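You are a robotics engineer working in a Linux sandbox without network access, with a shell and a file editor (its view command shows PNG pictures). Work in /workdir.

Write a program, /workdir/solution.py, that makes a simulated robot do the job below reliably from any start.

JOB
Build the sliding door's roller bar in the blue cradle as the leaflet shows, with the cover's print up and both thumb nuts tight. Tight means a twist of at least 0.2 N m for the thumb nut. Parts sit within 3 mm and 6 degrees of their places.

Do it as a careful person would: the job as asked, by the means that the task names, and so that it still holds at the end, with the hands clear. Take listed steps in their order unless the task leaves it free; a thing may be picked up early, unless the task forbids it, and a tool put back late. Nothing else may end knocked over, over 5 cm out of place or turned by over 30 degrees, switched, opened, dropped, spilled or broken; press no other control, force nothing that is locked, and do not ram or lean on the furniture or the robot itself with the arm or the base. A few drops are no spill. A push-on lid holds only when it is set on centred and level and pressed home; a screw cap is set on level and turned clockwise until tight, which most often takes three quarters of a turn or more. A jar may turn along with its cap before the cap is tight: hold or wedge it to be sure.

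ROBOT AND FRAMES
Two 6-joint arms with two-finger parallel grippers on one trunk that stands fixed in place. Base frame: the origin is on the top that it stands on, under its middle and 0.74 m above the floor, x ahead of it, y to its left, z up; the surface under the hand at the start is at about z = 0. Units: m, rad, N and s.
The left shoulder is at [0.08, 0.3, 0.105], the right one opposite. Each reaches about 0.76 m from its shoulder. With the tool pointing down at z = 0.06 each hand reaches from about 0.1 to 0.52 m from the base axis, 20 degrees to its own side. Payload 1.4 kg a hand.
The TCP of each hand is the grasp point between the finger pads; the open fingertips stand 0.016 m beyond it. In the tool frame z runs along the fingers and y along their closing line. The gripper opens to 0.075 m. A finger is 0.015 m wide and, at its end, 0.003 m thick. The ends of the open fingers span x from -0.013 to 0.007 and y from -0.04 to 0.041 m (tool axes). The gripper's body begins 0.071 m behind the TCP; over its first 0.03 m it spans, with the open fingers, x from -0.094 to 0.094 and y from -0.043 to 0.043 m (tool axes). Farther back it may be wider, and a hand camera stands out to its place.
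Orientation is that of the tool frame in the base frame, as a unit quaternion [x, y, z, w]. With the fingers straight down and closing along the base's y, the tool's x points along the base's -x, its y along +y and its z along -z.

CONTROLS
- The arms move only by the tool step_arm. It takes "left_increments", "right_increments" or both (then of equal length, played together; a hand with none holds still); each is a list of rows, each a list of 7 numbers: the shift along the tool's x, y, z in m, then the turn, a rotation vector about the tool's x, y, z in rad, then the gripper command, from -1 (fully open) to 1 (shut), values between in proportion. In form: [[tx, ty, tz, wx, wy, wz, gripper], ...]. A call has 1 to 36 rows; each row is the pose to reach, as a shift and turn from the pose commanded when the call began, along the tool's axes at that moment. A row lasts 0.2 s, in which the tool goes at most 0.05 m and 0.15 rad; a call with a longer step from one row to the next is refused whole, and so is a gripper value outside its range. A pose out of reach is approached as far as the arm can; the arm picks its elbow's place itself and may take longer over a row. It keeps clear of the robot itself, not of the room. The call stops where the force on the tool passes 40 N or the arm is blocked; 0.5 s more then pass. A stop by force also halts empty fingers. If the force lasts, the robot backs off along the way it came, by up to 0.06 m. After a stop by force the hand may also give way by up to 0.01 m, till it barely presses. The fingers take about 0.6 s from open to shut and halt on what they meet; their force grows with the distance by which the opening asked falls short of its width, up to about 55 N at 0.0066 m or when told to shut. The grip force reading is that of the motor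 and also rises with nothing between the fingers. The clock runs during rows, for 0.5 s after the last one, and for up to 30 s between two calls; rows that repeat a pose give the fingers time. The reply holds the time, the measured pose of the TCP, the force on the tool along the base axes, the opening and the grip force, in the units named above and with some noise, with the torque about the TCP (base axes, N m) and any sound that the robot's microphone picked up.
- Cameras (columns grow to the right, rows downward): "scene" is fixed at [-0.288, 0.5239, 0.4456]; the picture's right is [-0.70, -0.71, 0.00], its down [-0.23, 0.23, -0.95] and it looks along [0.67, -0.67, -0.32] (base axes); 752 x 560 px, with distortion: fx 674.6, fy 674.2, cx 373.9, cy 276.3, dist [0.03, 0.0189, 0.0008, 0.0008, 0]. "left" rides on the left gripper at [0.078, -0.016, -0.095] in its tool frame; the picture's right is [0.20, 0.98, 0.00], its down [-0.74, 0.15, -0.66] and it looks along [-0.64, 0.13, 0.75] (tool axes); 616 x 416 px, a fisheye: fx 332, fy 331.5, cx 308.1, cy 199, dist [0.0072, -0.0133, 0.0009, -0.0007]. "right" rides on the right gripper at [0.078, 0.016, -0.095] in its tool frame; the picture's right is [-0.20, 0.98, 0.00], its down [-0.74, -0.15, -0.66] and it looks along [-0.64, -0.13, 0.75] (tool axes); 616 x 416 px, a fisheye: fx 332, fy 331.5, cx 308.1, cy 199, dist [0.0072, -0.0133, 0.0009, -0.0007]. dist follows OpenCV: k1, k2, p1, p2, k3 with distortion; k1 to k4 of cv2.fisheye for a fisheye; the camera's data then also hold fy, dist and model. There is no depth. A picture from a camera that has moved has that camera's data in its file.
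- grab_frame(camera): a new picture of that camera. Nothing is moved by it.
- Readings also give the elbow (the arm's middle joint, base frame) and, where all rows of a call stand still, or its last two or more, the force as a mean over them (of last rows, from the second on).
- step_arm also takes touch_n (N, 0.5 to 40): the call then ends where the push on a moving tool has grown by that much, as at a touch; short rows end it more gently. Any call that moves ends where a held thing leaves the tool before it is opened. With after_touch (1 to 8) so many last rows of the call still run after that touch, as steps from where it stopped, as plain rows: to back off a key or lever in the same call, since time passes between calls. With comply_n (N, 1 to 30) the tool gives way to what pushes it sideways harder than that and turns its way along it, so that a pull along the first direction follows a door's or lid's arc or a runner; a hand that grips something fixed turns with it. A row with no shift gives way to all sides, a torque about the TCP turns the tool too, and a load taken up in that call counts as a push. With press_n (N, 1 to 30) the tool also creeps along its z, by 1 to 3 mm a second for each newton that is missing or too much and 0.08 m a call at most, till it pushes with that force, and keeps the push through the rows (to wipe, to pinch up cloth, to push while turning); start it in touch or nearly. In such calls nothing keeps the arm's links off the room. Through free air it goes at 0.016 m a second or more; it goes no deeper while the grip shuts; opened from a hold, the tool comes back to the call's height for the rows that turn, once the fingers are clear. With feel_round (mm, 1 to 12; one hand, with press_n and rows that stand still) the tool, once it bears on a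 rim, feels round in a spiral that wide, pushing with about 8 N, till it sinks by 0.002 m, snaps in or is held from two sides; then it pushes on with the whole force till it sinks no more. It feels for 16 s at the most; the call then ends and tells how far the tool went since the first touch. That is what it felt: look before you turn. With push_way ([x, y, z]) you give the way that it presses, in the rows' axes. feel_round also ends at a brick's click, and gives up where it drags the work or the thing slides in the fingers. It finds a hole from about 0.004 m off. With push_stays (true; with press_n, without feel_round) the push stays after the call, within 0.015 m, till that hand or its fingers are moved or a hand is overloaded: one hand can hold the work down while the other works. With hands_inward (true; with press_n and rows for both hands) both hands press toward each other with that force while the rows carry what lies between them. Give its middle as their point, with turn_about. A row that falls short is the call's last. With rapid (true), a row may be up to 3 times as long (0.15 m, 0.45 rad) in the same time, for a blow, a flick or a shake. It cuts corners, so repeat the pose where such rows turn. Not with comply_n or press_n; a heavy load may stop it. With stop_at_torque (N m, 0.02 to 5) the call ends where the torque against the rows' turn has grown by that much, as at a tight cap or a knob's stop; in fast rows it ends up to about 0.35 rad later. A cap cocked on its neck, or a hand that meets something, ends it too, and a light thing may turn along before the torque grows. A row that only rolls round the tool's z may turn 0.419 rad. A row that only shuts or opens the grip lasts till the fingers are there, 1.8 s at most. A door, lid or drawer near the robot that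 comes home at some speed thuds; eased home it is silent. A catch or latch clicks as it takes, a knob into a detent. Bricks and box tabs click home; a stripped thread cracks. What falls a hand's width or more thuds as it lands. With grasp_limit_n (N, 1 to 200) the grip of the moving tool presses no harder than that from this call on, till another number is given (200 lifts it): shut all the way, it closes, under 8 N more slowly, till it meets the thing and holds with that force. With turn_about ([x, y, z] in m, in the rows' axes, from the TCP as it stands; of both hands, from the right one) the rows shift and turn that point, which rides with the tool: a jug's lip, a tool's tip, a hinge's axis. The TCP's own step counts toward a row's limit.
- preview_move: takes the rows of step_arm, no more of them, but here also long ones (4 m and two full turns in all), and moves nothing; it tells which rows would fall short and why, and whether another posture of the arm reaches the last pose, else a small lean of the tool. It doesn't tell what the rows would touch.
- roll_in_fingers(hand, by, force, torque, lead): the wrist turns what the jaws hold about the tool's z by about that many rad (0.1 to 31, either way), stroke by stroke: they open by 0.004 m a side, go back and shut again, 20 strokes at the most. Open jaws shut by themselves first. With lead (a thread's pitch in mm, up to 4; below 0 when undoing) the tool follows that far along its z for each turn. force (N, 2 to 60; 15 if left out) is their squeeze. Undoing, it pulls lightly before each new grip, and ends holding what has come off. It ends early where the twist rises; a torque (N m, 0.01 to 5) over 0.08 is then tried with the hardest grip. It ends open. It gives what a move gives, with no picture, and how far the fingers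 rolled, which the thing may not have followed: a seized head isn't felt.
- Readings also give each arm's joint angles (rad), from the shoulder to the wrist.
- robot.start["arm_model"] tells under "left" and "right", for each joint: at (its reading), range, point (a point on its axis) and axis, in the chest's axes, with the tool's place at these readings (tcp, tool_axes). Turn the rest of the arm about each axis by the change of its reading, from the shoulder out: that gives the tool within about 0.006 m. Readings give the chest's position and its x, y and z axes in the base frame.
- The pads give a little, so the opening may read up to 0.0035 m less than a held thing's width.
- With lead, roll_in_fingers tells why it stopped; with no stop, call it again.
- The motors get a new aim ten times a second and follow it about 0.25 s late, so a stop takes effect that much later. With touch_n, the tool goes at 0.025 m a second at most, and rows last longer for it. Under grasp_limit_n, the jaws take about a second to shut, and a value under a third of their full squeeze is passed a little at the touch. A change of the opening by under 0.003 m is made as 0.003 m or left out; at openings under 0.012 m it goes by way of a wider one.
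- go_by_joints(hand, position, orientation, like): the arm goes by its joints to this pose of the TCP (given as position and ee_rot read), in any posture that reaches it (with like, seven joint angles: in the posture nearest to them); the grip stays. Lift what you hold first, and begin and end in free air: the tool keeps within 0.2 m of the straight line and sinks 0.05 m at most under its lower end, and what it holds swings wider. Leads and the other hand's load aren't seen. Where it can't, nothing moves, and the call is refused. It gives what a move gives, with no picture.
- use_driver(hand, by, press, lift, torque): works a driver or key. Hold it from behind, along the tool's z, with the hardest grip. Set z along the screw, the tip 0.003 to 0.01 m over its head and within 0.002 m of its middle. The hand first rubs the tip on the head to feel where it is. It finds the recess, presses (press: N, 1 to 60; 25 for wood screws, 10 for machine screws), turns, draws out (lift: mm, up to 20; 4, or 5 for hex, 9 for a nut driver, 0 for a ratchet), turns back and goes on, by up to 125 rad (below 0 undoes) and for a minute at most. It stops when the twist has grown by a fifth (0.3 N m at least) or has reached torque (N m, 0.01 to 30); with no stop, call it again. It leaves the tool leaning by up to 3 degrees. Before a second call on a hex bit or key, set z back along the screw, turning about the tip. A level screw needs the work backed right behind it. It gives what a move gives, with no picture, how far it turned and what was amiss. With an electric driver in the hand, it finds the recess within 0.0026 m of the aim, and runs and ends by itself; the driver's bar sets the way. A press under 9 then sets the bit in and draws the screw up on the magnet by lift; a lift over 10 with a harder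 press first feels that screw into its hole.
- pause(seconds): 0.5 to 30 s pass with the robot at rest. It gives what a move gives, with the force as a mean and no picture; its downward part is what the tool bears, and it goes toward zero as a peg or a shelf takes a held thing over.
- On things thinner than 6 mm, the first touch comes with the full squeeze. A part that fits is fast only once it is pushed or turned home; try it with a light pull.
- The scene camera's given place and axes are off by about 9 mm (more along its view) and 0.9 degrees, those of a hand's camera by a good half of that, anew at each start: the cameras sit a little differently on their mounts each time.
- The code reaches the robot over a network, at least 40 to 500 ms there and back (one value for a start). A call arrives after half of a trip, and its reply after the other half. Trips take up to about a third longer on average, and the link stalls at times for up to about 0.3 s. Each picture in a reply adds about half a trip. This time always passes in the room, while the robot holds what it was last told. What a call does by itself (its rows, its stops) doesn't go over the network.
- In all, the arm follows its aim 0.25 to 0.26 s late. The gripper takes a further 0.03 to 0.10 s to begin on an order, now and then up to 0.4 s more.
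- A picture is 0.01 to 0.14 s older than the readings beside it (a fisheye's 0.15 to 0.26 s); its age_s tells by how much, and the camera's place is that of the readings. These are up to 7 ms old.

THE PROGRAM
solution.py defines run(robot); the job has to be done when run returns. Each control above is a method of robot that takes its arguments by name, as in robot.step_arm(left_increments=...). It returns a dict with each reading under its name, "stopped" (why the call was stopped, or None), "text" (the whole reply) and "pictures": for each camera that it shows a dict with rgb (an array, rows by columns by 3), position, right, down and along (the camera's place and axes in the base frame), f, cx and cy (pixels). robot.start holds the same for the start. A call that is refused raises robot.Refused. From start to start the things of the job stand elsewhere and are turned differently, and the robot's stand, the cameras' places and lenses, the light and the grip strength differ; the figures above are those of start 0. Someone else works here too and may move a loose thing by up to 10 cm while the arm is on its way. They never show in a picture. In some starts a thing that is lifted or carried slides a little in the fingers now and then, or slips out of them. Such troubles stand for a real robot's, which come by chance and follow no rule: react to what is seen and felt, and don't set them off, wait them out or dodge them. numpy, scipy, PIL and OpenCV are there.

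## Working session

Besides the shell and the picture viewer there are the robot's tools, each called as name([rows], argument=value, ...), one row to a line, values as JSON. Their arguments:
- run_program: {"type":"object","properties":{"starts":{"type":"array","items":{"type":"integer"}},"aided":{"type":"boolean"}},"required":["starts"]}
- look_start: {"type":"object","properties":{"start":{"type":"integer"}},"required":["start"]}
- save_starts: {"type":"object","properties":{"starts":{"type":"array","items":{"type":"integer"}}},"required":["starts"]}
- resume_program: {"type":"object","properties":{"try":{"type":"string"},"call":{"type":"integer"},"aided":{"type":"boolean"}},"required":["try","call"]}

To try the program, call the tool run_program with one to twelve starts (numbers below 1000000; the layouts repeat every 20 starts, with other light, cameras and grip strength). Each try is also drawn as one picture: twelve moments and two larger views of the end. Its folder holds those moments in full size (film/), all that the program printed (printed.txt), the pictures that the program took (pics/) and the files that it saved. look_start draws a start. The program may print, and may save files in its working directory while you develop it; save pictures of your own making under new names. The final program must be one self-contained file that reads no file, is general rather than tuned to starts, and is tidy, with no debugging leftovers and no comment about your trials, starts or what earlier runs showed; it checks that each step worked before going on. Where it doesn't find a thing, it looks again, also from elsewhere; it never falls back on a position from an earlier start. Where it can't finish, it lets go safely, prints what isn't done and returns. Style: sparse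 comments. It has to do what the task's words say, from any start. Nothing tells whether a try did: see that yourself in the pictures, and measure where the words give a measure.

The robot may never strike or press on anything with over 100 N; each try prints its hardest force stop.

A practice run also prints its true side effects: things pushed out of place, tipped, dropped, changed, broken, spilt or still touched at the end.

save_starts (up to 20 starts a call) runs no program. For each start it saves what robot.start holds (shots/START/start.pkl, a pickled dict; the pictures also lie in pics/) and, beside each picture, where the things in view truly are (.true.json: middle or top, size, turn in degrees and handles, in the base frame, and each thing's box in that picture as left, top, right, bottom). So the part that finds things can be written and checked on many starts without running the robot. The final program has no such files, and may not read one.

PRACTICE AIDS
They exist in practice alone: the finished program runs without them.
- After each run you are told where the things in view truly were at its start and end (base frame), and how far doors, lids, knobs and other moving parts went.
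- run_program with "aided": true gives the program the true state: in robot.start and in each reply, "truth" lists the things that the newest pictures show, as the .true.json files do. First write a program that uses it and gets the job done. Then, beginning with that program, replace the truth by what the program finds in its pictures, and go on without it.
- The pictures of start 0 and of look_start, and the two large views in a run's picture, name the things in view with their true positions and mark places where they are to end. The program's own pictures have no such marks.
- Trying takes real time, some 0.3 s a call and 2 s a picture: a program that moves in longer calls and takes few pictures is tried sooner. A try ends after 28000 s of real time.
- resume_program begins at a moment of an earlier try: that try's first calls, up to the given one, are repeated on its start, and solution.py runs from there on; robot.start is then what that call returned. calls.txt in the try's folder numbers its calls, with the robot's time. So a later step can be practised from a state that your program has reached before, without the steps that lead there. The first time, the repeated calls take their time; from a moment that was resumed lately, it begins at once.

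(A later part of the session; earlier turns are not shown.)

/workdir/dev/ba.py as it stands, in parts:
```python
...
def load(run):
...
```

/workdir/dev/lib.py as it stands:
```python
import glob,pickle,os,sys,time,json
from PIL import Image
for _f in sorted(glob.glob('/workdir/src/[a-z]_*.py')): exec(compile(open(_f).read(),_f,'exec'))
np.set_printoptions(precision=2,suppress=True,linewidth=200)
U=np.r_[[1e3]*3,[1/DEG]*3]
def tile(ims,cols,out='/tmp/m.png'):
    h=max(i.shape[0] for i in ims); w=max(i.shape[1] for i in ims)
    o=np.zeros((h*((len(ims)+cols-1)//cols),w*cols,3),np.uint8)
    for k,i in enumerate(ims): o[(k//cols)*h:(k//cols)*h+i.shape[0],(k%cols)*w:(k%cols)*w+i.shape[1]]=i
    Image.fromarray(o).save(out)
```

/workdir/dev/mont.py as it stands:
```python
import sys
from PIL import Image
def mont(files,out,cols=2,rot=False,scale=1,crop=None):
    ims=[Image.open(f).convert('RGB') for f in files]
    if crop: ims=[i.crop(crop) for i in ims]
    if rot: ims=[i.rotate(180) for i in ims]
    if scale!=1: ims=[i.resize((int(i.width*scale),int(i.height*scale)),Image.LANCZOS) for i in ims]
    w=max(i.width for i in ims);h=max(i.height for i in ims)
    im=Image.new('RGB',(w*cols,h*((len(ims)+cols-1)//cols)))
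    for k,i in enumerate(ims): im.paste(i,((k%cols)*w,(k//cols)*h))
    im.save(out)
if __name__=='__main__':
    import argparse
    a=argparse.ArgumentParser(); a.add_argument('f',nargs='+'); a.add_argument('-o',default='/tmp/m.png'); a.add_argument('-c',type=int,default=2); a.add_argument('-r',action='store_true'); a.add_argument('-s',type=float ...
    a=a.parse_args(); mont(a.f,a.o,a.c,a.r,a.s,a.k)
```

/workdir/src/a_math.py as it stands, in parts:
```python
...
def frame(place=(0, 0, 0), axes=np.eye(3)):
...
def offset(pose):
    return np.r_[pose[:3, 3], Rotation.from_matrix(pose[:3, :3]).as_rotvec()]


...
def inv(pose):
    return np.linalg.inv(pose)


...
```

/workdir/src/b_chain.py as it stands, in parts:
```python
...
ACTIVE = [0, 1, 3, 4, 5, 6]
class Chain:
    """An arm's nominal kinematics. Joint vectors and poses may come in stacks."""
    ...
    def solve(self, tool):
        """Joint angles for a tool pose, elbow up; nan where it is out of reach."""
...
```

run_program(starts=[22,23,25,26,27,28,29,30,33,35,37,39], aided=true)

```text
start 22: the program ran to its end; ended at 67 s after 46 calls; force stops 0; side effects: none; picture: runs/010_start22/film.png
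truly, at the start (base frame, m): axle plate middle [0.334, 0.41, 0.018], turned 45.0 degrees; flanged bush middle [0.602, 0.297, 0.008], turned 13.0 degrees; grooved wheel middle [0.384, -0.418, 0.006], turned -29.0 degrees; flanged bush middle [0.073, 0.455, 0.008], turned -72.0 degrees; grooved wheel middle [0.402, -0.253, 0.006], turned -40.0 degrees; flanged bush middle [0.429, 0.08, 0.008], turned 8.0 degrees; grooved wheel middle [0.229, -0.049, 0.006], turned -75.0 degrees; flanged bush middle [0.486, 0.093, 0.008], turned -50.0 degrees; grooved wheel middle [0.172, -0.326, 0.006], turned 76.0 degrees; end buffer middle [0.079, 0.056, 0.008], turned -135.0 degrees; spacer sleeve middle [0.19, 0.243, 0.008], turned 95.0 degrees; end buffer middle [0.298, 0.442, 0.008], turned -135.0 degrees; track guide middle [0.379, -0.172, 0.008], turned 13.0 degrees; cover plate middle [0.485, -0.15, 0.016], turned -87.0 degrees; thumb nut middle [0.212, 0.079, 0.007], turned -22.0 degrees; thumb nut middle [0.307, -0.291, 0.007], turned 13.0 degrees
truly, at the end (base frame, m): axle plate middle [0.334, 0.41, 0.018], turned 45.0 degrees; flanged bush middle [0.602, 0.297, 0.008], turned 13.0 degrees; grooved wheel middle [0.384, -0.418, 0.006], turned -29.0 degrees; flanged bush middle [0.073, 0.455, 0.008], turned -72.0 degrees; grooved wheel middle [0.402, -0.253, 0.006], turned -40.0 degrees; flanged bush middle [0.429, 0.08, 0.008], turned 8.0 degrees; grooved wheel middle [0.229, -0.049, 0.006], turned -75.0 degrees; flanged bush middle [0.486, 0.093, 0.008], turned -50.0 degrees; grooved wheel middle [0.172, -0.326, 0.006], turned 76.0 degrees; end buffer middle [0.079, 0.056, 0.008], turned -135.0 degrees; spacer sleeve middle [0.19, 0.243, 0.008], turned 95.0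 degrees; end buffer middle [0.298, 0.442, 0.008], turned -135.0 degrees; track guide middle [0.379, -0.172, 0.008], turned 13.0 degrees; cover plate middle [0.485, -0.15, 0.016], turned -87.0 degrees; thumb nut middle [0.212, 0.079, 0.007], turned -22.0 degrees; thumb nut middle [0.307, -0.291, 0.007], turned 13.0 degrees

start 23: the program ran to its end; ended at 73 s after 46 calls; force stops 0; side effects: none; picture: runs/010_start23/film.png
truly, at the start (base frame, m): axle plate middle [0.397, 0.214, 0.029], turned 74.0 degrees; flanged bush middle [0.355, 0.093, 0.008], turned -144.0 degrees; grooved wheel middle [0.318, -0.53, 0.006], turned -26.0 degrees; flanged bush middle [0.245, 0.169, 0.008], turned -80.0 degrees; grooved wheel middle [0.175, -0.145, 0.006], turned -134.0 degrees; flanged bush middle [0.5, 0.144, 0.008], turned -68.0 degrees; grooved wheel middle [0.415, -0.556, 0.006], turned -61.0 degrees; flanged bush middle [0.394, -0.186, 0.008], turned 110.0 degrees; grooved wheel middle [0.129, -0.439, 0.006], turned -45.0 degrees; spacer sleeve middle [0.098, 0.169, 0.008], turned -3.0 degrees; end buffer middle [0.249, -0.183, 0.008], turned -58.0 degrees; spacer sleeve middle [0.178, 0.222, 0.008], turned 156.0 degrees; end buffer middle [0.528, -0.139, 0.008], turned -172.0 degrees; track guide middle [0.094, -0.149, 0.008], turned -154.0 degrees; cover plate middle [0.494, -0.38, 0.016], turned -91.0 degrees; thumb nut middle [0.436, -0.139, 0.007], turned 41.0 degrees
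truly, at the end (base frame, m): axle plate middle [0.397, 0.214, 0.029], turned 74.0 degrees; flanged bush middle [0.355, 0.093, 0.008], turned -144.0 degrees; grooved wheel middle [0.318, -0.53, 0.006], turned -26.0 degrees; flanged bush middle [0.245, 0.169, 0.008], turned -80.0 degrees; grooved wheel middle [0.175, -0.145, 0.006], turned -134.0 degrees; flanged bush middle [0.5, 0.144, 0.008], turned -68.0 degrees; grooved wheel middle [0.415, -0.556, 0.006], turned -61.0 degrees; flanged bush middle [0.394, -0.186, 0.008], turned 110.0 degrees; grooved wheel middle [0.129, -0.439, 0.006], turned -45.0 degrees; spacer sleeve middle [0.098, 0.169, 0.008], turned -3.0 degrees; end buffer middle [0.249, -0.183, 0.008], turned -58.0 degrees; spacer sleeve middle [0.178, 0.222, 0.008], turned 156.0 degrees; end buffer middle [0.528, -0.139, 0.008], turned -172.0 degrees; track guide middle [0.094, -0.149, 0.008], turned -154.0 degrees; cover plate middle [0.494, -0.38, 0.016], turned -91.0 degrees; thumb nut middle [0.436, -0.139, 0.007], turned 41.0 degrees

start 25: the program ran to its end; ended at 59 s after 46 calls; force stops 0; side effects: none; picture: runs/010_start25/film.png
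truly, at the start (base frame, m): axle plate middle [0.412, 0.184, 0.022], turned 145.0 degrees; flanged bush middle [0.451, -0.049, 0.008], turned 9.0 degrees; grooved wheel middle [0.3, -0.354, 0.006], turned -118.0 degrees; flanged bush middle [0.191, -0.03, 0.008], turned 165.0 degrees; grooved wheel middle [0.15, -0.107, 0.006], turned 79.0 degrees; flanged bush middle [0.392, 0.395, 0.008], turned 166.0 degrees; grooved wheel middle [0.241, -0.206, 0.006], turned -94.0 degrees; flanged bush middle [0.142, 0.184, 0.008], turned 122.0 degrees; grooved wheel middle [0.265, -0.434, 0.006], turned -158.0 degrees; spacer sleeve middle [0.204, 0.058, 0.008], turned 120.0 degrees; end buffer middle [0.095, 0.134, 0.008], turned -91.0 degrees; spacer sleeve middle [0.166, 0.34, 0.008], turned -40.0 degrees; end buffer middle [0.215, 0.151, 0.008], turned 159.0 degrees; track guide middle [0.251, -0.092, 0.008], turned 149.0 degrees; cover plate middle [0.48, -0.232, 0.016], turned -102.0 degrees; thumb nut middle [0.392, -0.256, 0.007], turned 34.0 degrees
truly, at the end (base frame, m): axle plate middle [0.412, 0.184, 0.022], turned 145.0 degrees; flanged bush middle [0.451, -0.049, 0.008], turned 9.0 degrees; grooved wheel middle [0.3, -0.354, 0.006], turned -118.0 degrees; flanged bush middle [0.191, -0.03, 0.008], turned 165.0 degrees; grooved wheel middle [0.15, -0.107, 0.006], turned 79.0 degrees; flanged bush middle [0.392, 0.395, 0.008], turned 166.0 degrees; grooved wheel middle [0.241, -0.206, 0.006], turned -94.0 degrees; flanged bush middle [0.142, 0.184, 0.008], turned 122.0 degrees; grooved wheel middle [0.265, -0.434, 0.006], turned -158.0 degrees; spacer sleeve middle [0.204, 0.058, 0.008], turned 120.0 degrees; end buffer middle [0.095, 0.134, 0.008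], turned -91.0 degrees; spacer sleeve middle [0.166, 0.34, 0.008], turned -40.0 degrees; end buffer middle [0.215, 0.151, 0.008], turned 159.0 degrees; track guide middle [0.251, -0.092, 0.008], turned 149.0 degrees; cover plate middle [0.48, -0.232, 0.016], turned -102.0 degrees; thumb nut middle [0.392, -0.256, 0.007], turned 34.0 degrees

start 26: the program ran to its end; ended at 57 s after 46 calls; force stops 0; side effects: none; picture: runs/010_start26/film.png
truly, at the start (base frame, m): axle plate middle [0.212, 0.131, 0.031], turned 178.0 degrees; flanged bush middle [0.523, -0.148, 0.008], turned 28.0 degrees; grooved wheel middle [0.202, -0.541, 0.006], turned 135.0 degrees; flanged bush middle [0.613, 0.004, 0.008], turned -64.0 degrees; grooved wheel middle [0.139, -0.401, 0.006], turned 80.0 degrees; flanged bush middle [0.249, -0.022, 0.008], turned 75.0 degrees; grooved wheel middle [0.352, -0.523, 0.006], turned 6.0 degrees; flanged bush middle [0.506, 0.147, 0.008], turned 31.0 degrees; grooved wheel middle [0.18, -0.331, 0.006], turned -157.0 degrees; spacer sleeve middle [0.483, 0.095, 0.008], turned -100.0 degrees; end buffer middle [0.446, -0.229, 0.008], turned -104.0 degrees; spacer sleeve middle [0.254, -0.116, 0.008], turned -38.0 degrees; track guide middle [0.236, -0.167, 0.008], turned 172.0 degrees; cover plate middle [0.48, -0.42, 0.016], turned -98.0 degrees; thumb nut middle [0.393, -0.367, 0.007], turned -149.0 degrees; thumb nut middle [0.294, -0.468, 0.007], turned -4.0 degrees
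truly, at the end (base frame, m): axle plate middle [0.212, 0.131, 0.031], turned 178.0 degrees; flanged bush middle [0.523, -0.148, 0.008], turned 28.0 degrees; grooved wheel middle [0.202, -0.541, 0.006], turned 135.0 degrees; flanged bush middle [0.613, 0.004, 0.008], turned -64.0 degrees; grooved wheel middle [0.139, -0.401, 0.006], turned 80.0 degrees; flanged bush middle [0.249, -0.022, 0.008], turned 75.0 degrees; grooved wheel middle [0.352, -0.523, 0.006], turned 6.0 degrees; flanged bush middle [0.506, 0.147, 0.008], turned 31.0 degrees; grooved wheel middle [0.18, -0.331, 0.006], turned -157.0 degrees; spacer sleeve middle [0.483, 0.095, 0.008], turned -100.0 degrees; end buffer middle [0.446, -0.229, 0.008], turned -104.0 degrees; spacer sleeve middle [0.254, -0.116, 0.008], turned -38.0 degrees; end buffer middle [0.17, 0.123, 0.008], turned -44.0 degrees; track guide middle [0.236, -0.167, 0.008], turned 172.0 degrees; cover plate middle [0.48, -0.42, 0.016], turned -98.0 degrees; thumb nut middle [0.393, -0.367, 0.007], turned -149.0 degrees

start 27: the program ran to its end; ended at 61 s after 46 calls; force stops 0; side effects: none; picture: runs/010_start27/film.png
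truly, at the start (base frame, m): axle plate middle [0.28, -0.239, 0.026], turned 133.0 degrees; flanged bush middle [0.205, -0.067, 0.008], turned -8.0 degrees; grooved wheel middle [0.524, -0.497, 0.006], turned 128.0 degrees; flanged bush middle [0.322, -0.144, 0.008], turned 64.0 degrees; grooved wheel middle [0.671, -0.407, 0.006], turned 123.0 degrees; flanged bush middle [0.215, -0.206, 0.008], turned 111.0 degrees; grooved wheel middle [0.493, -0.141, 0.006], turned -168.0 degrees; flanged bush middle [0.17, 0.113, 0.008], turned 2.0 degrees; grooved wheel middle [0.343, -0.449, 0.006], turned -142.0 degrees; spacer sleeve middle [0.376, 0.188, 0.008], turned -153.0 degrees; end buffer middle [0.277, -0.174, 0.008], turned -65.0 degrees; spacer sleeve middle [0.192, -0.007, 0.008], turned 96.0 degrees; end buffer middle [-0.004, -0.175, 0.008], turned -125.0 degrees; track guide middle [0.502, -0.404, 0.008], turned 78.0 degrees; cover plate middle [0.645, -0.167, 0.016], turned -41.0 degrees; thumb nut middle [0.585, -0.293, 0.007], turned 153.0 degrees
truly, at the end (base frame, m): axle plate middle [0.28, -0.239, 0.026], turned 133.0 degrees; flanged bush middle [0.205, -0.067, 0.008], turned -8.0 degrees; grooved wheel middle [0.524, -0.497, 0.006], turned 128.0 degrees; flanged bush middle [0.322, -0.144, 0.008], turned 64.0 degrees; grooved wheel middle [0.671, -0.407, 0.006], turned 123.0 degrees; flanged bush middle [0.215, -0.206, 0.008], turned 111.0 degrees; grooved wheel middle [0.493, -0.141, 0.006], turned -168.0 degrees; flanged bush middle [0.17, 0.113, 0.008], turned 2.0 degrees; grooved wheel middle [0.343, -0.449, 0.006], turned -142.0 degrees; spacer sleeve middle [0.376, 0.188, 0.008], turned -153.0 degrees; end buffer middle [0.277,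 -0.174, 0.008], turned -65.0 degrees; spacer sleeve middle [0.192, -0.007, 0.008], turned 96.0 degrees; end buffer middle [-0.004, -0.175, 0.008], turned -125.0 degrees; track guide middle [0.502, -0.404, 0.008], turned 78.0 degrees; cover plate middle [0.645, -0.167, 0.016], turned -41.0 degrees; thumb nut middle [0.585, -0.293, 0.007], turned 153.0 degrees

start 28: the program ran to its end; ended at 58 s after 46 calls; force stops 0; side effects: none; picture: runs/010_start28/film.png
truly, at the start (base frame, m): axle plate middle [0.256, -0.111, 0.023], turned 102.0 degrees; flanged bush middle [0.352, 0.151, 0.008], turned -47.0 degrees; grooved wheel middle [0.275, -0.479, 0.006], turned 93.0 degrees; flanged bush middle [0.101, 0.025, 0.008], turned -108.0 degrees; grooved wheel middle [0.206, -0.365, 0.006], turned -42.0 degrees; flanged bush middle [0.502, 0.108, 0.008], turned 171.0 degrees; grooved wheel middle [0.233, -0.28, 0.006], turned -169.0 degrees; flanged bush middle [0.124, 0.069, 0.008], turned 149.0 degrees; grooved wheel middle [0.369, -0.681, 0.006], turned 71.0 degrees; spacer sleeve middle [0.115, 0.169, 0.008], turned 171.0 degrees; end buffer middle [0.396, 0.002, 0.008], turned -178.0 degrees; end buffer middle [0.407, 0.191, 0.008], turned 114.0 degrees; track guide middle [0.182, -0.606, 0.008], turned -105.0 degrees; cover plate middle [0.442, -0.329, 0.016], turned -95.0 degrees; thumb nut middle [0.175, -0.42, 0.007], turned 11.0 degrees; thumb nut middle [0.361, -0.614, 0.007], turned 16.0 degrees
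truly, at the end (base frame, m): axle plate middle [0.256, -0.111, 0.023], turned 102.0 degrees; flanged bush middle [0.352, 0.151, 0.008], turned -47.0 degrees; grooved wheel middle [0.275, -0.479, 0.006], turned 93.0 degrees; flanged bush middle [0.101, 0.025, 0.008], turned -108.0 degrees; grooved wheel middle [0.206, -0.365, 0.006], turned -42.0 degrees; flanged bush middle [0.502, 0.108, 0.008], turned 171.0 degrees; grooved wheel middle [0.233, -0.28, 0.006], turned -169.0 degrees; flanged bush middle [0.124, 0.069, 0.008], turned 149.0 degrees; grooved wheel middle [0.369, -0.681, 0.006], turned 71.0 degrees; spacer sleeve middle [0.115, 0.169, 0.008], turned 171.0 degrees; end buffer middle [0.396, 0.002, 0.008], turned -178.0 degrees; spacer sleeve middle [0.202, 0.102, 0.008], turned -160.0 degrees; end buffer middle [0.407, 0.191, 0.008], turned 114.0 degrees; track guide middle [0.182, -0.606, 0.008], turned -105.0 degrees; cover plate middle [0.442, -0.329, 0.016], turned -95.0 degrees; thumb nut middle [0.175, -0.42, 0.007], turned 11.0 degrees

start 29: the program ran to its end; ended at 79 s after 46 calls; force stops 0; side effects: none; picture: runs/010_start29/film.png
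truly, at the start (base frame, m): axle plate middle [0.385, 0.456, 0.018], turned -132.0 degrees; flanged bush middle [0.63, 0.561, 0.008], turned 98.0 degrees; flanged bush middle [0.361, 0.343, 0.008], turned 167.0 degrees; grooved wheel middle [0.094, 0.084, 0.006], turned -17.0 degrees; flanged bush middle [0.211, 0.308, 0.008], turned 70.0 degrees; grooved wheel middle [0.305, -0.12, 0.006], turned 49.0 degrees; flanged bush middle [0.635, 0.501, 0.008], turned 174.0 degrees; grooved wheel middle [0.159, 0.059, 0.006], turned -130.0 degrees; spacer sleeve middle [0.519, 0.381, 0.008], turned -99.0 degrees; end buffer middle [0.674, 0.402, 0.008], turned 81.0 degrees; spacer sleeve middle [0.576, 0.165, 0.008], turned -82.0 degrees; end buffer middle [0.428, 0.612, 0.008], turned 100.0 degrees; track guide middle [0.449, 0.188, 0.008], turned -167.0 degrees; cover plate middle [0.29, -0.007, 0.016], turned -135.0 degrees; thumb nut middle [0.147, 0.228, 0.007], turned 167.0 degrees; thumb nut middle [0.201, 0.252, 0.007], turned 60.0 degrees
truly, at the end (base frame, m): axle plate middle [0.385, 0.456, 0.018], turned -132.0 degrees; flanged bush middle [0.63, 0.561, 0.008], turned 98.0 degrees; flanged bush middle [0.361, 0.343, 0.008], turned 167.0 degrees; grooved wheel middle [0.094, 0.084, 0.006], turned -17.0 degrees; flanged bush middle [0.211, 0.308, 0.008], turned 70.0 degrees; grooved wheel middle [0.305, -0.12, 0.006], turned 49.0 degrees; flanged bush middle [0.635, 0.501, 0.008], turned 174.0 degrees; grooved wheel middle [0.159, 0.059, 0.006], turned -130.0 degrees; spacer sleeve middle [0.519, 0.381, 0.008], turned -99.0 degrees; end buffer middle [0.674, 0.402, 0.008], turned 81.0 degrees; spacer sleeve middle [0.576, 0.165, 0.008], turned -82.0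 degrees; end buffer middle [0.428, 0.612, 0.008], turned 100.0 degrees; track guide middle [0.449, 0.188, 0.008], turned -167.0 degrees; cover plate middle [0.29, -0.007, 0.016], turned -135.0 degrees; thumb nut middle [0.147, 0.228, 0.007], turned 167.0 degrees; thumb nut middle [0.201, 0.252, 0.007], turned 60.0 degrees
!! stopped in row 6 (right hand): the arm was blocked; the commanded pose is now the measured one []

start 30: the program ran to its end; ended at 54 s after 46 calls; force stops 0; side effects: none; picture: runs/010_start30/film.png
truly, at the start (base frame, m): axle plate middle [0.347, 0.535, 0.029], turned -118.0 degrees; flanged bush middle [0.148, 0.284, 0.008], turned 55.0 degrees; grooved wheel middle [0.141, -0.166, 0.006], turned -39.0 degrees; flanged bush middle [0.163, 0.18, 0.008], turned 4.0 degrees; grooved wheel middle [0.185, -0.298, 0.006], turned -77.0 degrees; flanged bush middle [0.167, 0.121, 0.008], turned -39.0 degrees; grooved wheel middle [0.325, -0.215, 0.006], turned -34.0 degrees; flanged bush middle [0.26, 0.392, 0.008], turned 47.0 degrees; grooved wheel middle [0.225, -0.12, 0.006], turned -133.0 degrees; spacer sleeve middle [0.209, 0.153, 0.008], turned -91.0 degrees; end buffer middle [0.253, 0.535, 0.008], turned -104.0 degrees; spacer sleeve middle [0.21, 0.394, 0.008], turned -80.0 degrees; end buffer middle [0.383, 0.597, 0.008], turned -121.0 degrees; track guide middle [0.244, 0.253, 0.008], turned 151.0 degrees; cover plate middle [0.46, -0.081, 0.016], turned -93.0 degrees; thumb nut middle [0.101, 0.013, 0.007], turned -140.0 degrees
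truly, at the end (base frame, m): axle plate middle [0.347, 0.535, 0.029], turned -118.0 degrees; flanged bush middle [0.148, 0.284, 0.008], turned 55.0 degrees; grooved wheel middle [0.141, -0.166, 0.006], turned -39.0 degrees; flanged bush middle [0.163, 0.18, 0.008], turned 4.0 degrees; grooved wheel middle [0.185, -0.298, 0.006], turned -77.0 degrees; flanged bush middle [0.167, 0.121, 0.008], turned -39.0 degrees; grooved wheel middle [0.325, -0.215, 0.006], turned -34.0 degrees; flanged bush middle [0.26, 0.392, 0.008], turned 47.0 degrees; grooved wheel middle [0.225, -0.12, 0.006], turned -133.0 degrees; spacer sleeve middle [0.209, 0.153, 0.008], turned -91.0 degrees; end buffer middle [0.253, 0.535, 0.008], turned -104.0 degrees; spacer sleeve middle [0.21, 0.394, 0.008], turned -80.0 degrees; track guide middle [0.244, 0.253, 0.008], turned 151.0 degrees; cover plate middle [0.46, -0.081, 0.016], turned -93.0 degrees; thumb nut middle [0.101, 0.013, 0.007], turned -140.0 degrees; thumb nut middle [0.219, 0.073, 0.007], turned -4.0 degrees

start 33: the program ran to its end; ended at 64 s after 46 calls; force stops 0; side effects: none; picture: runs/010_start33/film.png
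truly, at the start (base frame, m): axle plate middle [0.212, 0.171, 0.018], turned -103.0 degrees; flanged bush middle [0.422, 0.24, 0.008], turned -121.0 degrees; grooved wheel middle [0.351, -0.462, 0.006], turned 106.0 degrees; flanged bush middle [0.256, -0.158, 0.008], turned -80.0 degrees; grooved wheel middle [0.16, -0.306, 0.006], turned 55.0 degrees; grooved wheel middle [0.311, -0.544, 0.006], turned 64.0 degrees; flanged bush middle [0.429, -0.061, 0.008], turned -95.0 degrees; grooved wheel middle [0.236, -0.253, 0.006], turned -115.0 degrees; spacer sleeve middle [0.417, 0.401, 0.008], turned 11.0 degrees; spacer sleeve middle [0.341, 0.156, 0.008], turned -156.0 degrees; end buffer middle [0.23, 0.077, 0.008], turned 161.0 degrees; track guide middle [0.507, -0.095, 0.008], turned 165.0 degrees; cover plate middle [0.426, -0.29, 0.016], turned -87.0 degrees; thumb nut middle [0.23, -0.319, 0.007], turned -26.0 degrees; thumb nut middle [0.5, -0.245, 0.007], turned -173.0 degrees; plate rest middle [0.426, -0.29, 0.007], turned -87.0 degrees
truly, at the end (base frame, m): axle plate middle [0.212, 0.171, 0.018], turned -103.0 degrees; flanged bush middle [0.422, 0.24, 0.008], turned -121.0 degrees; grooved wheel middle [0.351, -0.462, 0.006], turned 106.0 degrees; flanged bush middle [0.256, -0.158, 0.008], turned -80.0 degrees; grooved wheel middle [0.16, -0.306, 0.006], turned 55.0 degrees; flanged bush middle [0.185, -0.14, 0.008], turned -155.0 degrees; grooved wheel middle [0.311, -0.544, 0.006], turned 64.0 degrees; flanged bush middle [0.429, -0.061, 0.008], turned -95.0 degrees; grooved wheel middle [0.236, -0.253, 0.006], turned -115.0 degrees; spacer sleeve middle [0.417, 0.401, 0.008], turned 11.0 degrees; end buffer middle [0.206, -0.084, 0.008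], turned 10.0 degrees; spacer sleeve middle [0.341, 0.156, 0.008], turned -156.0 degrees; end buffer middle [0.23, 0.077, 0.008], turned 161.0 degrees; track guide middle [0.507, -0.095, 0.008], turned 165.0 degrees; cover plate middle [0.426, -0.29, 0.016], turned -87.0 degrees; thumb nut middle [0.23, -0.319, 0.007], turned -26.0 degrees

start 35: the program ran to its end; ended at 73 s after 46 calls; force stops 0; side effects: none; picture: runs/010_start35/film.png
truly, at the start (base frame, m): axle plate middle [0.423, 0.52, 0.027], turned -174.0 degrees; flanged bush middle [0.13, 0.376, 0.008], turned 126.0 degrees; grooved wheel middle [0.249, -0.059, 0.006], turned -50.0 degrees; flanged bush middle [-0.014, 0.474, 0.008], turned 72.0 degrees; grooved wheel middle [0.249, -0.228, 0.006], turned -85.0 degrees; flanged bush middle [0.121, 0.532, 0.008], turned -38.0 degrees; grooved wheel middle [0.471, 0.007, 0.006], turned 44.0 degrees; flanged bush middle [0.207, 0.495, 0.008], turned -38.0 degrees; grooved wheel middle [0.16, -0.094, 0.006], turned 92.0 degrees; spacer sleeve middle [0.358, 0.676, 0.008], turned -37.0 degrees; end buffer middle [0.298, 0.666, 0.008], turned -177.0 degrees; spacer sleeve middle [0.142, 0.602, 0.008], turned -6.0 degrees; track guide middle [0.389, -0.186, 0.008], turned 33.0 degrees; cover plate middle [0.373, 0.045, 0.016], turned -96.0 degrees; thumb nut middle [0.149, 0.041, 0.007], turned -79.0 degrees; thumb nut middle [0.236, -0.177, 0.007], turned 101.0 degrees
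truly, at the end (base frame, m): axle plate middle [0.423, 0.52, 0.027], turned -174.0 degrees; flanged bush middle [0.13, 0.376, 0.008], turned 126.0 degrees; grooved wheel middle [0.249, -0.059, 0.006], turned -50.0 degrees; flanged bush middle [-0.014, 0.474, 0.008], turned 72.0 degrees; grooved wheel middle [0.249, -0.228, 0.006], turned -85.0 degrees; flanged bush middle [0.121, 0.532, 0.008], turned -38.0 degrees; grooved wheel middle [0.471, 0.007, 0.006], turned 44.0 degrees; flanged bush middle [0.207, 0.495, 0.008], turned -38.0 degrees; grooved wheel middle [0.16, -0.094, 0.006], turned 92.0 degrees; spacer sleeve middle [0.358, 0.676, 0.008], turned -37.0 degrees; end buffer middle [0.298, 0.666, 0.008], turned -177.0 degrees; spacer sleeve middle [0.142, 0.602, 0.008], turned -6.0 degrees; end buffer middle [0.118, 0.21, 0.008], turned 137.0 degrees; track guide middle [0.389, -0.186, 0.008], turned 33.0 degrees; cover plate middle [0.373, 0.045, 0.016], turned -96.0 degrees; thumb nut middle [0.149, 0.041, 0.007], turned -79.0 degrees

start 37: the program ran to its end; ended at 68 s after 46 calls; force stops 0; side effects: none; picture: runs/010_start37/film.png
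truly, at the start (base frame, m): axle plate middle [0.668, 0.528, 0.018], turned -22.0 degrees; flanged bush middle [0.631, 0.329, 0.008], turned -130.0 degrees; grooved wheel middle [0.3, 0.177, 0.006], turned -121.0 degrees; flanged bush middle [0.501, 0.168, 0.008], turned -135.0 degrees; grooved wheel middle [0.035, 0.114, 0.006], turned -8.0 degrees; flanged bush middle [0.362, 0.323, 0.008], turned 56.0 degrees; grooved wheel middle [0.233, 0.127, 0.006], turned 140.0 degrees; flanged bush middle [0.481, 0.408, 0.008], turned -54.0 degrees; grooved wheel middle [0.265, 0.271, 0.006], turned 117.0 degrees; spacer sleeve middle [0.558, 0.382, 0.008], turned 150.0 degrees; end buffer middle [0.523, 0.482, 0.008], turned -135.0 degrees; spacer sleeve middle [0.43, 0.412, 0.008], turned 126.0 degrees; end buffer middle [0.354, 0.452, 0.008], turned -161.0 degrees; track guide middle [0.415, 0.301, 0.008], turned 108.0 degrees; cover plate middle [0.335, -0.036, 0.016], turned -153.0 degrees; thumb nut middle [0.474, 0.1, 0.007], turned 148.0 degrees
truly, at the end (base frame, m): axle plate middle [0.668, 0.528, 0.018], turned -22.0 degrees; flanged bush middle [0.631, 0.329, 0.008], turned -130.0 degrees; grooved wheel middle [0.3, 0.177, 0.006], turned -121.0 degrees; flanged bush middle [0.501, 0.168, 0.008], turned -135.0 degrees; grooved wheel middle [0.035, 0.114, 0.006], turned -8.0 degrees; flanged bush middle [0.362, 0.323, 0.008], turned 56.0 degrees; grooved wheel middle [0.233, 0.127, 0.006], turned 140.0 degrees; flanged bush middle [0.481, 0.408, 0.008], turned -54.0 degrees; grooved wheel middle [0.265, 0.271, 0.006], turned 117.0 degrees; spacer sleeve middle [0.558, 0.382, 0.008], turned 150.0 degrees; end buffer middle [0.523, 0.482, 0.008], turned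 -135.0 degrees; spacer sleeve middle [0.43, 0.412, 0.008], turned 126.0 degrees; end buffer middle [0.354, 0.452, 0.008], turned -161.0 degrees; track guide middle [0.415, 0.301, 0.008], turned 108.0 degrees; cover plate middle [0.335, -0.036, 0.016], turned -153.0 degrees; thumb nut middle [0.474, 0.1, 0.007], turned 148.0 degrees

start 39: the program ran to its end; ended at 59 s after 46 calls; force stops 0; side effects: none; picture: runs/010_start39/film.png
truly, at the start (base frame, m): axle plate middle [0.301, 0.104, 0.028], turned -57.0 degrees; flanged bush middle [0.307, -0.172, 0.008], turned -6.0 degrees; grooved wheel middle [0.45, -0.068, 0.006], turned 147.0 degrees; flanged bush middle [0.105, 0.075, 0.008], turned -139.0 degrees; grooved wheel middle [0.57, -0.49, 0.006], turned -25.0 degrees; flanged bush middle [0.195, -0.191, 0.008], turned -31.0 degrees; grooved wheel middle [0.31, -0.353, 0.006], turned 108.0 degrees; flanged bush middle [0.241, -0.318, 0.008], turned 143.0 degrees; grooved wheel middle [0.726, -0.406, 0.006], turned 131.0 degrees; spacer sleeve middle [0.146, -0.09, 0.008], turned -93.0 degrees; end buffer middle [0.185, -0.063, 0.008], turned -18.0 degrees; spacer sleeve middle [0.054, -0.083, 0.008], turned -121.0 degrees; end buffer middle [0.131, 0.133, 0.008], turned 8.0 degrees; track guide middle [0.356, -0.23, 0.008], turned -130.0 degrees; cover plate middle [0.643, -0.205, 0.016], turned -45.0 degrees; thumb nut middle [0.5, -0.153, 0.007], turned 72.0 degrees
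truly, at the end (base frame, m): axle plate middle [0.301, 0.104, 0.028], turned -57.0 degrees; flanged bush middle [0.307, -0.172, 0.008], turned -6.0 degrees; grooved wheel middle [0.45, -0.068, 0.006], turned 147.0 degrees; flanged bush middle [0.105, 0.075, 0.008], turned -139.0 degrees; grooved wheel middle [0.57, -0.49, 0.006], turned -25.0 degrees; flanged bush middle [0.195, -0.191, 0.008], turned -31.0 degrees; grooved wheel middle [0.31, -0.353, 0.006], turned 108.0 degrees; flanged bush middle [0.241, -0.318, 0.008], turned 143.0 degrees; grooved wheel middle [0.726, -0.406, 0.006], turned 131.0 degrees; spacer sleeve middle [0.146, -0.09, 0.008], turned -93.0 degrees; end buffer middle [0.185, -0.063, 0.008], turned -18.0 degrees; spacer sleeve middle [0.054, -0.083, 0.008], turned -121.0 degrees; end buffer middle [0.131, 0.133, 0.008], turned 8.0 degrees; track guide middle [0.356, -0.23, 0.008], turned -130.0 degrees; cover plate middle [0.643, -0.205, 0.016], turned -45.0 degrees; thumb nut middle [0.5, -0.153, 0.007], turned 72.0 degrees
```

```bash
cd /workdir
cd dev && python3 - <<'E'
from lib import *
L=pickle.load(open('../runs/010_start29/log.pkl','rb'))
for i,(n,kw,d,note) in enumerate(L):
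    if n=='step_arm' and (d['stopped'] or i>38): print(i,d['time'],d['stopped'],d['right_position'],d['right_wrist_force'],d['right_joint angles'],d['right_elbow'])
E
ls ../runs/010_start29/pics/*right.png | tail -8 | tr '\n' ' '; cd ..; python3 dev/mont.py $(ls runs/010_start29/pics/*_right.png | tail -9) -r -c 5 -s 0.62
```

```text
35 61.8 stopped in row 6 (right hand): the arm was blocked; the commanded pose is now the measured one [0.1661, -0.465, 0.1978] [-1.5, 1.8, 1.4] [-1.009, -0.304, 0.0, 1.773, 1.428, 1.637, 0.293] [0.0291, -0.2499, 0.357]
41 72.5 None [0.0174, -0.4306, 0.2276] [2.4, -0.2, -2.7] [-2.025, -0.682, 0.0, 1.866, 1.45, 1.407, -0.187] [0.1241, -0.1681, 0.31]
44 77.5 None [0.0242, -0.4429, 0.2965] [-2.0, -1.1, -2.6] [-1.74, -0.764, 0.0, 1.691, 1.468, 1.861, 1.042] [0.0868, -0.1398, 0.2959]
../runs/010_start29/pics/033_right.png ../runs/010_start29/pics/036_right.png ../runs/010_start29/pics/040_right.png ../runs/010_start29/pics/044_right.png ../runs/010_start29/pics/048_right.png ../runs/010_start29/pics/052_right.png ../runs/010_start29/pics/056_right.png ../runs/010_start29/pics/060_right.png 
```

View /tmp/m.png

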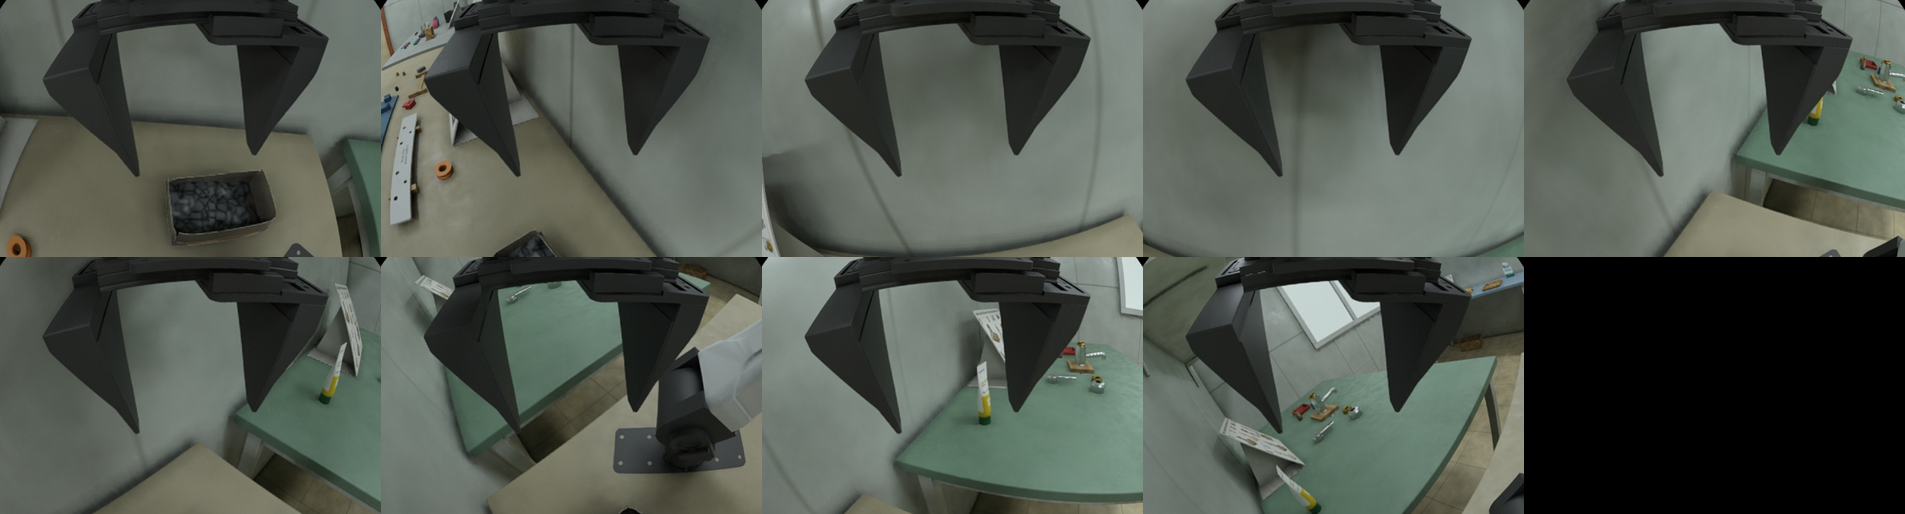

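```bash
cd /workdir/dev && cat > data.py <<'E'
from lib import *
def load(run):
    run=run if os.path.isdir(run) else glob.glob(f'/workdir/runs/*{run}')[-1]
    L=pickle.load(open(run+'/log.pkl','rb')); files={s:sorted(glob.glob(f'{run}/pics/*_{s}.png')) for s in('left','right','scene')}; k=dict(left=0,right=0,scene=0)
    for n,kw,d,note in L:
        for s,p in d.get('pictures',{}).items():
            p['file']=files[s][k[s]]; k[s]+=1
    return L
def rgb(p): return np.array(Image.open(p['file']).convert('RGB'))
def raw(p): return dict(p,rgb=rgb(p))
SURVEYS=sorted(glob.glob('/workdir/runs/010_*'))+sorted(glob.glob('/workdir/runs/009_*'))
def truths(L):
    T={}
    for n,kw,d,note in L:
        for t in d.get('truth') or []: T[t['name'],tuple(t['centre'])]=t
    return list(T.values())
E
python3 - <<'E'
from data import *
for run in SURVEYS[:8]:
    L=load(run)
    for s in('left','right'):
        R=[]
        for n,kw,d,note in L:
            if s in d.get('pictures',{}):
                p=d['pictures'][s]; g=np.log(cv2.GaussianBlur(rgb(p).astype(np.float32),(0,0),1.5)+8); c=np.dstack([g[...,1],g[...,0]-g[...,1],g[...,2]-g[...,1]])
                w=np.array(p['position'])+np.array(p['along'])*.25
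                if abs(w[1])<.25: R.append(np.r_[np.median(c[:140:3,100:516:3].reshape(-1,3),0),np.median(c[385:405,280:340].reshape(-1,3),0)])
        R=np.array(R); print(run[-7:],s[0],len(R),np.median(R,0),R.std(0))
print([t for t in truths(L)][:1])
E
```

```text
start22 l 6 [ 5.1   0.06 -0.18  4.98  0.01 -0.1 ] [0.05 0.   0.01 0.25 0.02 0.03]
start22 r 6 [ 5.07  0.05 -0.16  3.5   0.03 -0.12] [0.06 0.   0.01 0.09 0.01 0.03]
start23 l 6 [ 5.12  0.   -0.18  5.17 -0.06 -0.09] [0.06 0.   0.01 0.2  0.02 0.03]
start23 r 6 [ 5.15  0.03 -0.19  3.59  0.   -0.18] [0.05 0.01 0.02 0.07 0.02 0.04]
start25 l 6 [ 5.15  0.05 -0.18  3.86  0.03 -0.15] [0.06 0.   0.01 0.14 0.01 0.03]
start25 r 6 [ 5.05  0.06 -0.23  3.61  0.03 -0.19] [0.05 0.01 0.02 0.08 0.02 0.03]
start26 l 6 [ 5.11  0.09 -0.26  3.74  0.07 -0.21] [0.07 0.   0.01 0.09 0.01 0.03]
start26 r 6 [ 5.02  0.08 -0.25  4.06  0.05 -0.19] [0.07 0.   0.01 0.12 0.01 0.03]
start27 l 6 [ 5.07  0.02 -0.16  3.91 -0.01 -0.13] [0.06 0.01 0.02 0.06 0.01 0.01]
start27 r 6 [ 5.13  0.05 -0.19  4.05  0.02 -0.12] [0.03 0.   0.01 0.07 0.01 0.03]
start28 l 6 [ 5.08  0.1  -0.21  3.62  0.08 -0.16] [0.05 0.   0.01 0.12 0.01 0.03]
start28 r 6 [ 5.16  0.03 -0.14  4.06  0.01 -0.08] [0.06 0.   0.01 0.12 0.02 0.03]
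start29 l 6 [ 4.96  0.03 -0.13  3.91 -0.   -0.08] [0.03 0.01 0.04 0.1  0.01 0.02]
start29 r 6 [ 4.89  0.   -0.14  3.47 -0.06 -0.09] [0.06 0.02 0.03 0.04 0.02 0.02]
start30 l 6 [ 5.07  0.02 -0.16  3.98 -0.01 -0.1 ] [0.08 0.01 0.03 0.1  0.02 0.03]
start30 r 6 [ 4.98  0.09 -0.18  3.63  0.06 -0.13] [0.06 0.   0.01 0.1  0.01 0.03]
[{'name': 'axle plate', 'centre': [0.347, 0.535, 0.029], 'size': [0.31, 0.046, 0.036], 'yaw': -118.0, 'tilt': 4, 'foot_top_z': [0.0, 0.057]}]
```

```bash
cd /workdir/dev && python3 - <<'E'
from data import *
ims=[]
for run,s,k in[('start29','left',8),('start30','left',5),('start27','right',6)]:
    L=load(run); p=[d['pictures'][s] for n,kw,d,note in L if s in d.get('pictures',{})][k]
    im=rgb(p); g=np.log(cv2.GaussianBlur(im.astype(np.float32),(0,0),.8)+8); c=np.dstack([g[...,1],g[...,0]-g[...,1],g[...,2]-g[...,1]]); c-=np.median(c[:140:3,100:516:3].reshape(-1,3),0)
    v=np.dstack([128+(c[...,2]-c[...,1])*400]*3)
    ims+=[im[::-1,::-1],np.clip(v,0,255).astype(np.uint8)[::-1,::-1],np.clip(128+c*[100,400,400],0,255).astype(np.uint8)[::-1,::-1]]
tile(ims,3)
E
```

```text
(no output)
```

View /tmp/m.png

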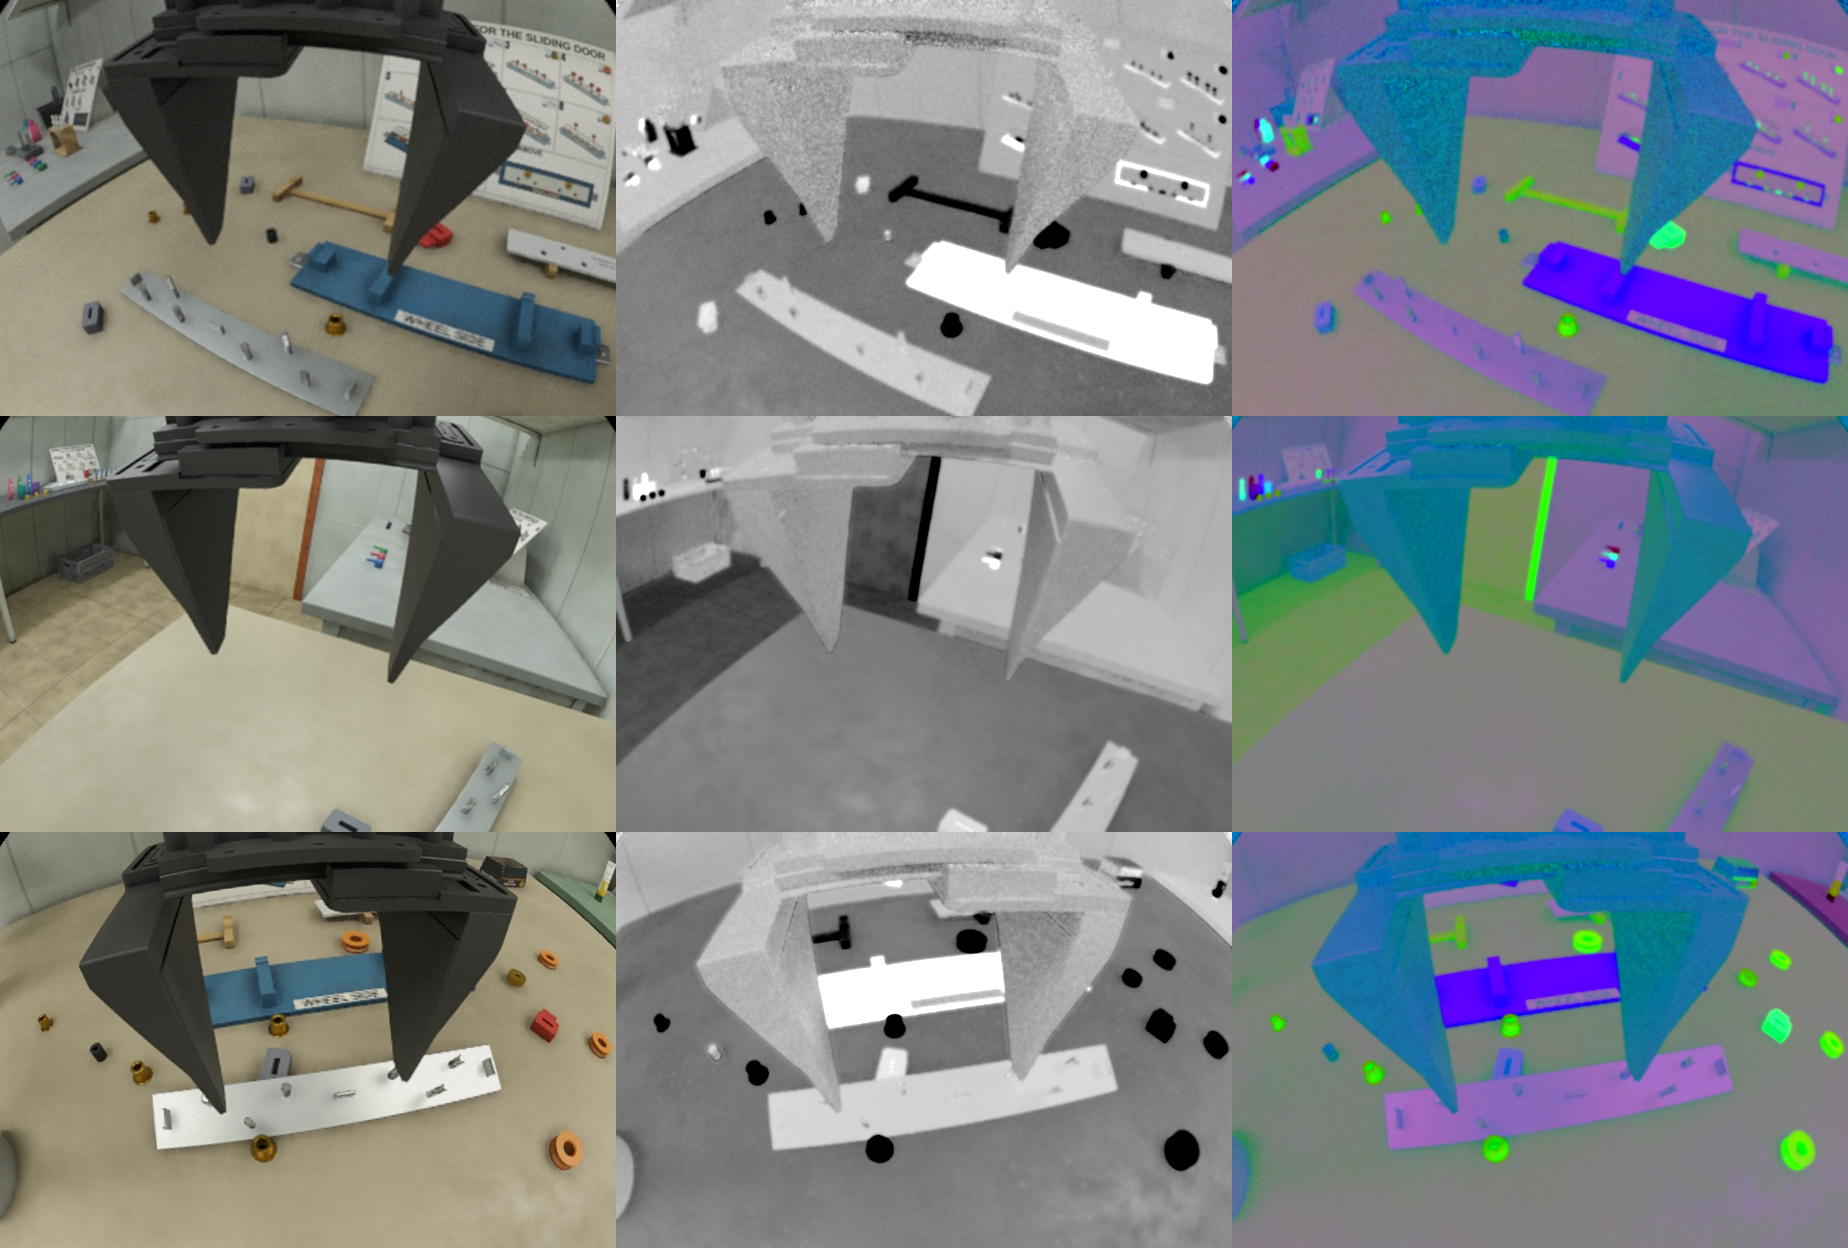

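```bash
cd /workdir/dev && python3 - <<'E'
from data import *
for run in SURVEYS[:4]+SURVEYS[-1:]:
    L=load(run); st=L[0][2]
    for s in('left','right'):
        C=Chain(st['arm_model'][s],np.array(st['chest position'])); R=[]; Q=[]; S=[]
        for n,kw,d,note in L:
            if n=='step_arm': last=d
            if n=='grab_frame' and s in d['pictures']:
                p=d['pictures'][s]; T=frame(last[s+'_position'],Rotation.from_quat(last[s+'_ee_rot']).as_matrix()); cam=frame(p['position'],np.array([p['right'],p['down'],p['along']]).T)
                q=np.array(last[s+'_joint angles'])[ACTIVE]; R.append(offset(inv(T)@cam)); Q.append(C.solve(T)-q); S.append(q-note[s])
        R=np.array(R)*1e3; print(run[-7:],s[0],R.mean(0),R.std(0),'dq',np.std(Q,0)*1e3,'slack',np.median(np.abs(S),0)*1e3)
print(p['right'].tolist(),p['position'].tolist(),p['age_s'])
E
```

```text
start22 l [  76.76  -16.29  -95.07 -600.04 -487.7  1302.78] [0.18 0.33 0.22 1.06 2.31 1.59] dq [1.19 0.61 0.85 1.   0.9  1.32] slack [ 5.73  7.41 15.02 12.24  9.2  10.96]
start22 r [  77.86   16.02  -94.69 -514.91 -632.34 1688.94] [0.14 0.27 0.18 1.76 1.7  1.68] dq [1.07 1.2  0.73 0.97 1.28 1.54] slack [ 5.3   6.81 14.71 11.67  7.2  11.19]
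start23 l [  76.63  -16.4   -95.07 -599.85 -488.49 1304.7 ] [0.23 0.19 0.16 1.16 1.32 1.87] dq [1.13 0.96 0.98 1.07 0.84 0.77] slack [ 5.33  9.32 14.73 11.63  9.2  12.11]
start23 r [  77.87   16.06  -94.71 -514.69 -632.39 1690.59] [0.11 0.24 0.15 1.75 1.99 1.67] dq [1.03 0.8  0.95 1.12 1.09 1.11] slack [ 3.59  7.34 13.81 11.03  8.85 11.05]
start25 l [  76.73  -16.3   -95.12 -598.94 -488.12 1304.77] [0.2  0.15 0.22 0.79 0.84 1.58] dq [1.08 1.08 0.84 0.74 1.48 1.07] slack [ 3.38  9.61 12.2  14.71 11.9  11.93]
start25 r [  77.82   16.07  -94.77 -514.35 -632.87 1690.79] [0.18 0.19 0.18 1.36 0.99 1.52] dq [1.02 1.21 1.24 0.76 1.42 0.92] slack [ 5.19  7.34 13.92 11.61 12.21  8.91]
start26 l [  76.77  -16.31  -94.98 -599.27 -487.34 1303.42] [0.16 0.25 0.11 1.24 0.97 0.71] dq [1.47 1.29 1.05 0.97 0.86 1.15] slack [ 3.66  9.44 13.88 14.52  8.55 11.3 ]
start26 r [  77.85   16.11  -94.73 -514.91 -632.83 1689.14] [0.15 0.22 0.1  1.12 1.5  1.27] dq [1.22 1.09 0.89 0.89 1.47 1.54] slack [ 5.42  7.34 14.97  9.57  9.2  10.89]
_start4 l [  76.71  -16.17  -95.   -600.55 -489.66 1304.1 ] [ 0.39  1.74  0.23  4.33  6.41 13.59] dq [1.06 1.03 1.   0.92 1.08 1.21] slack [ 3.39  8.44 16.3  11.86 11.76 28.86]
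_start4 r [  76.25   15.75  -93.08 -516.04 -634.05 1690.84] [ 0.47  2.01  0.35  5.79  7.47 16.13] dq [0.98 1.32 1.09 0.83 1.   1.15] slack [ 5.52  7.18 14.74 15.68 13.17 31.88]
[0.7736, -0.5671, 0.2827] [0.0931, -0.4387, 0.2853] 0.209
```

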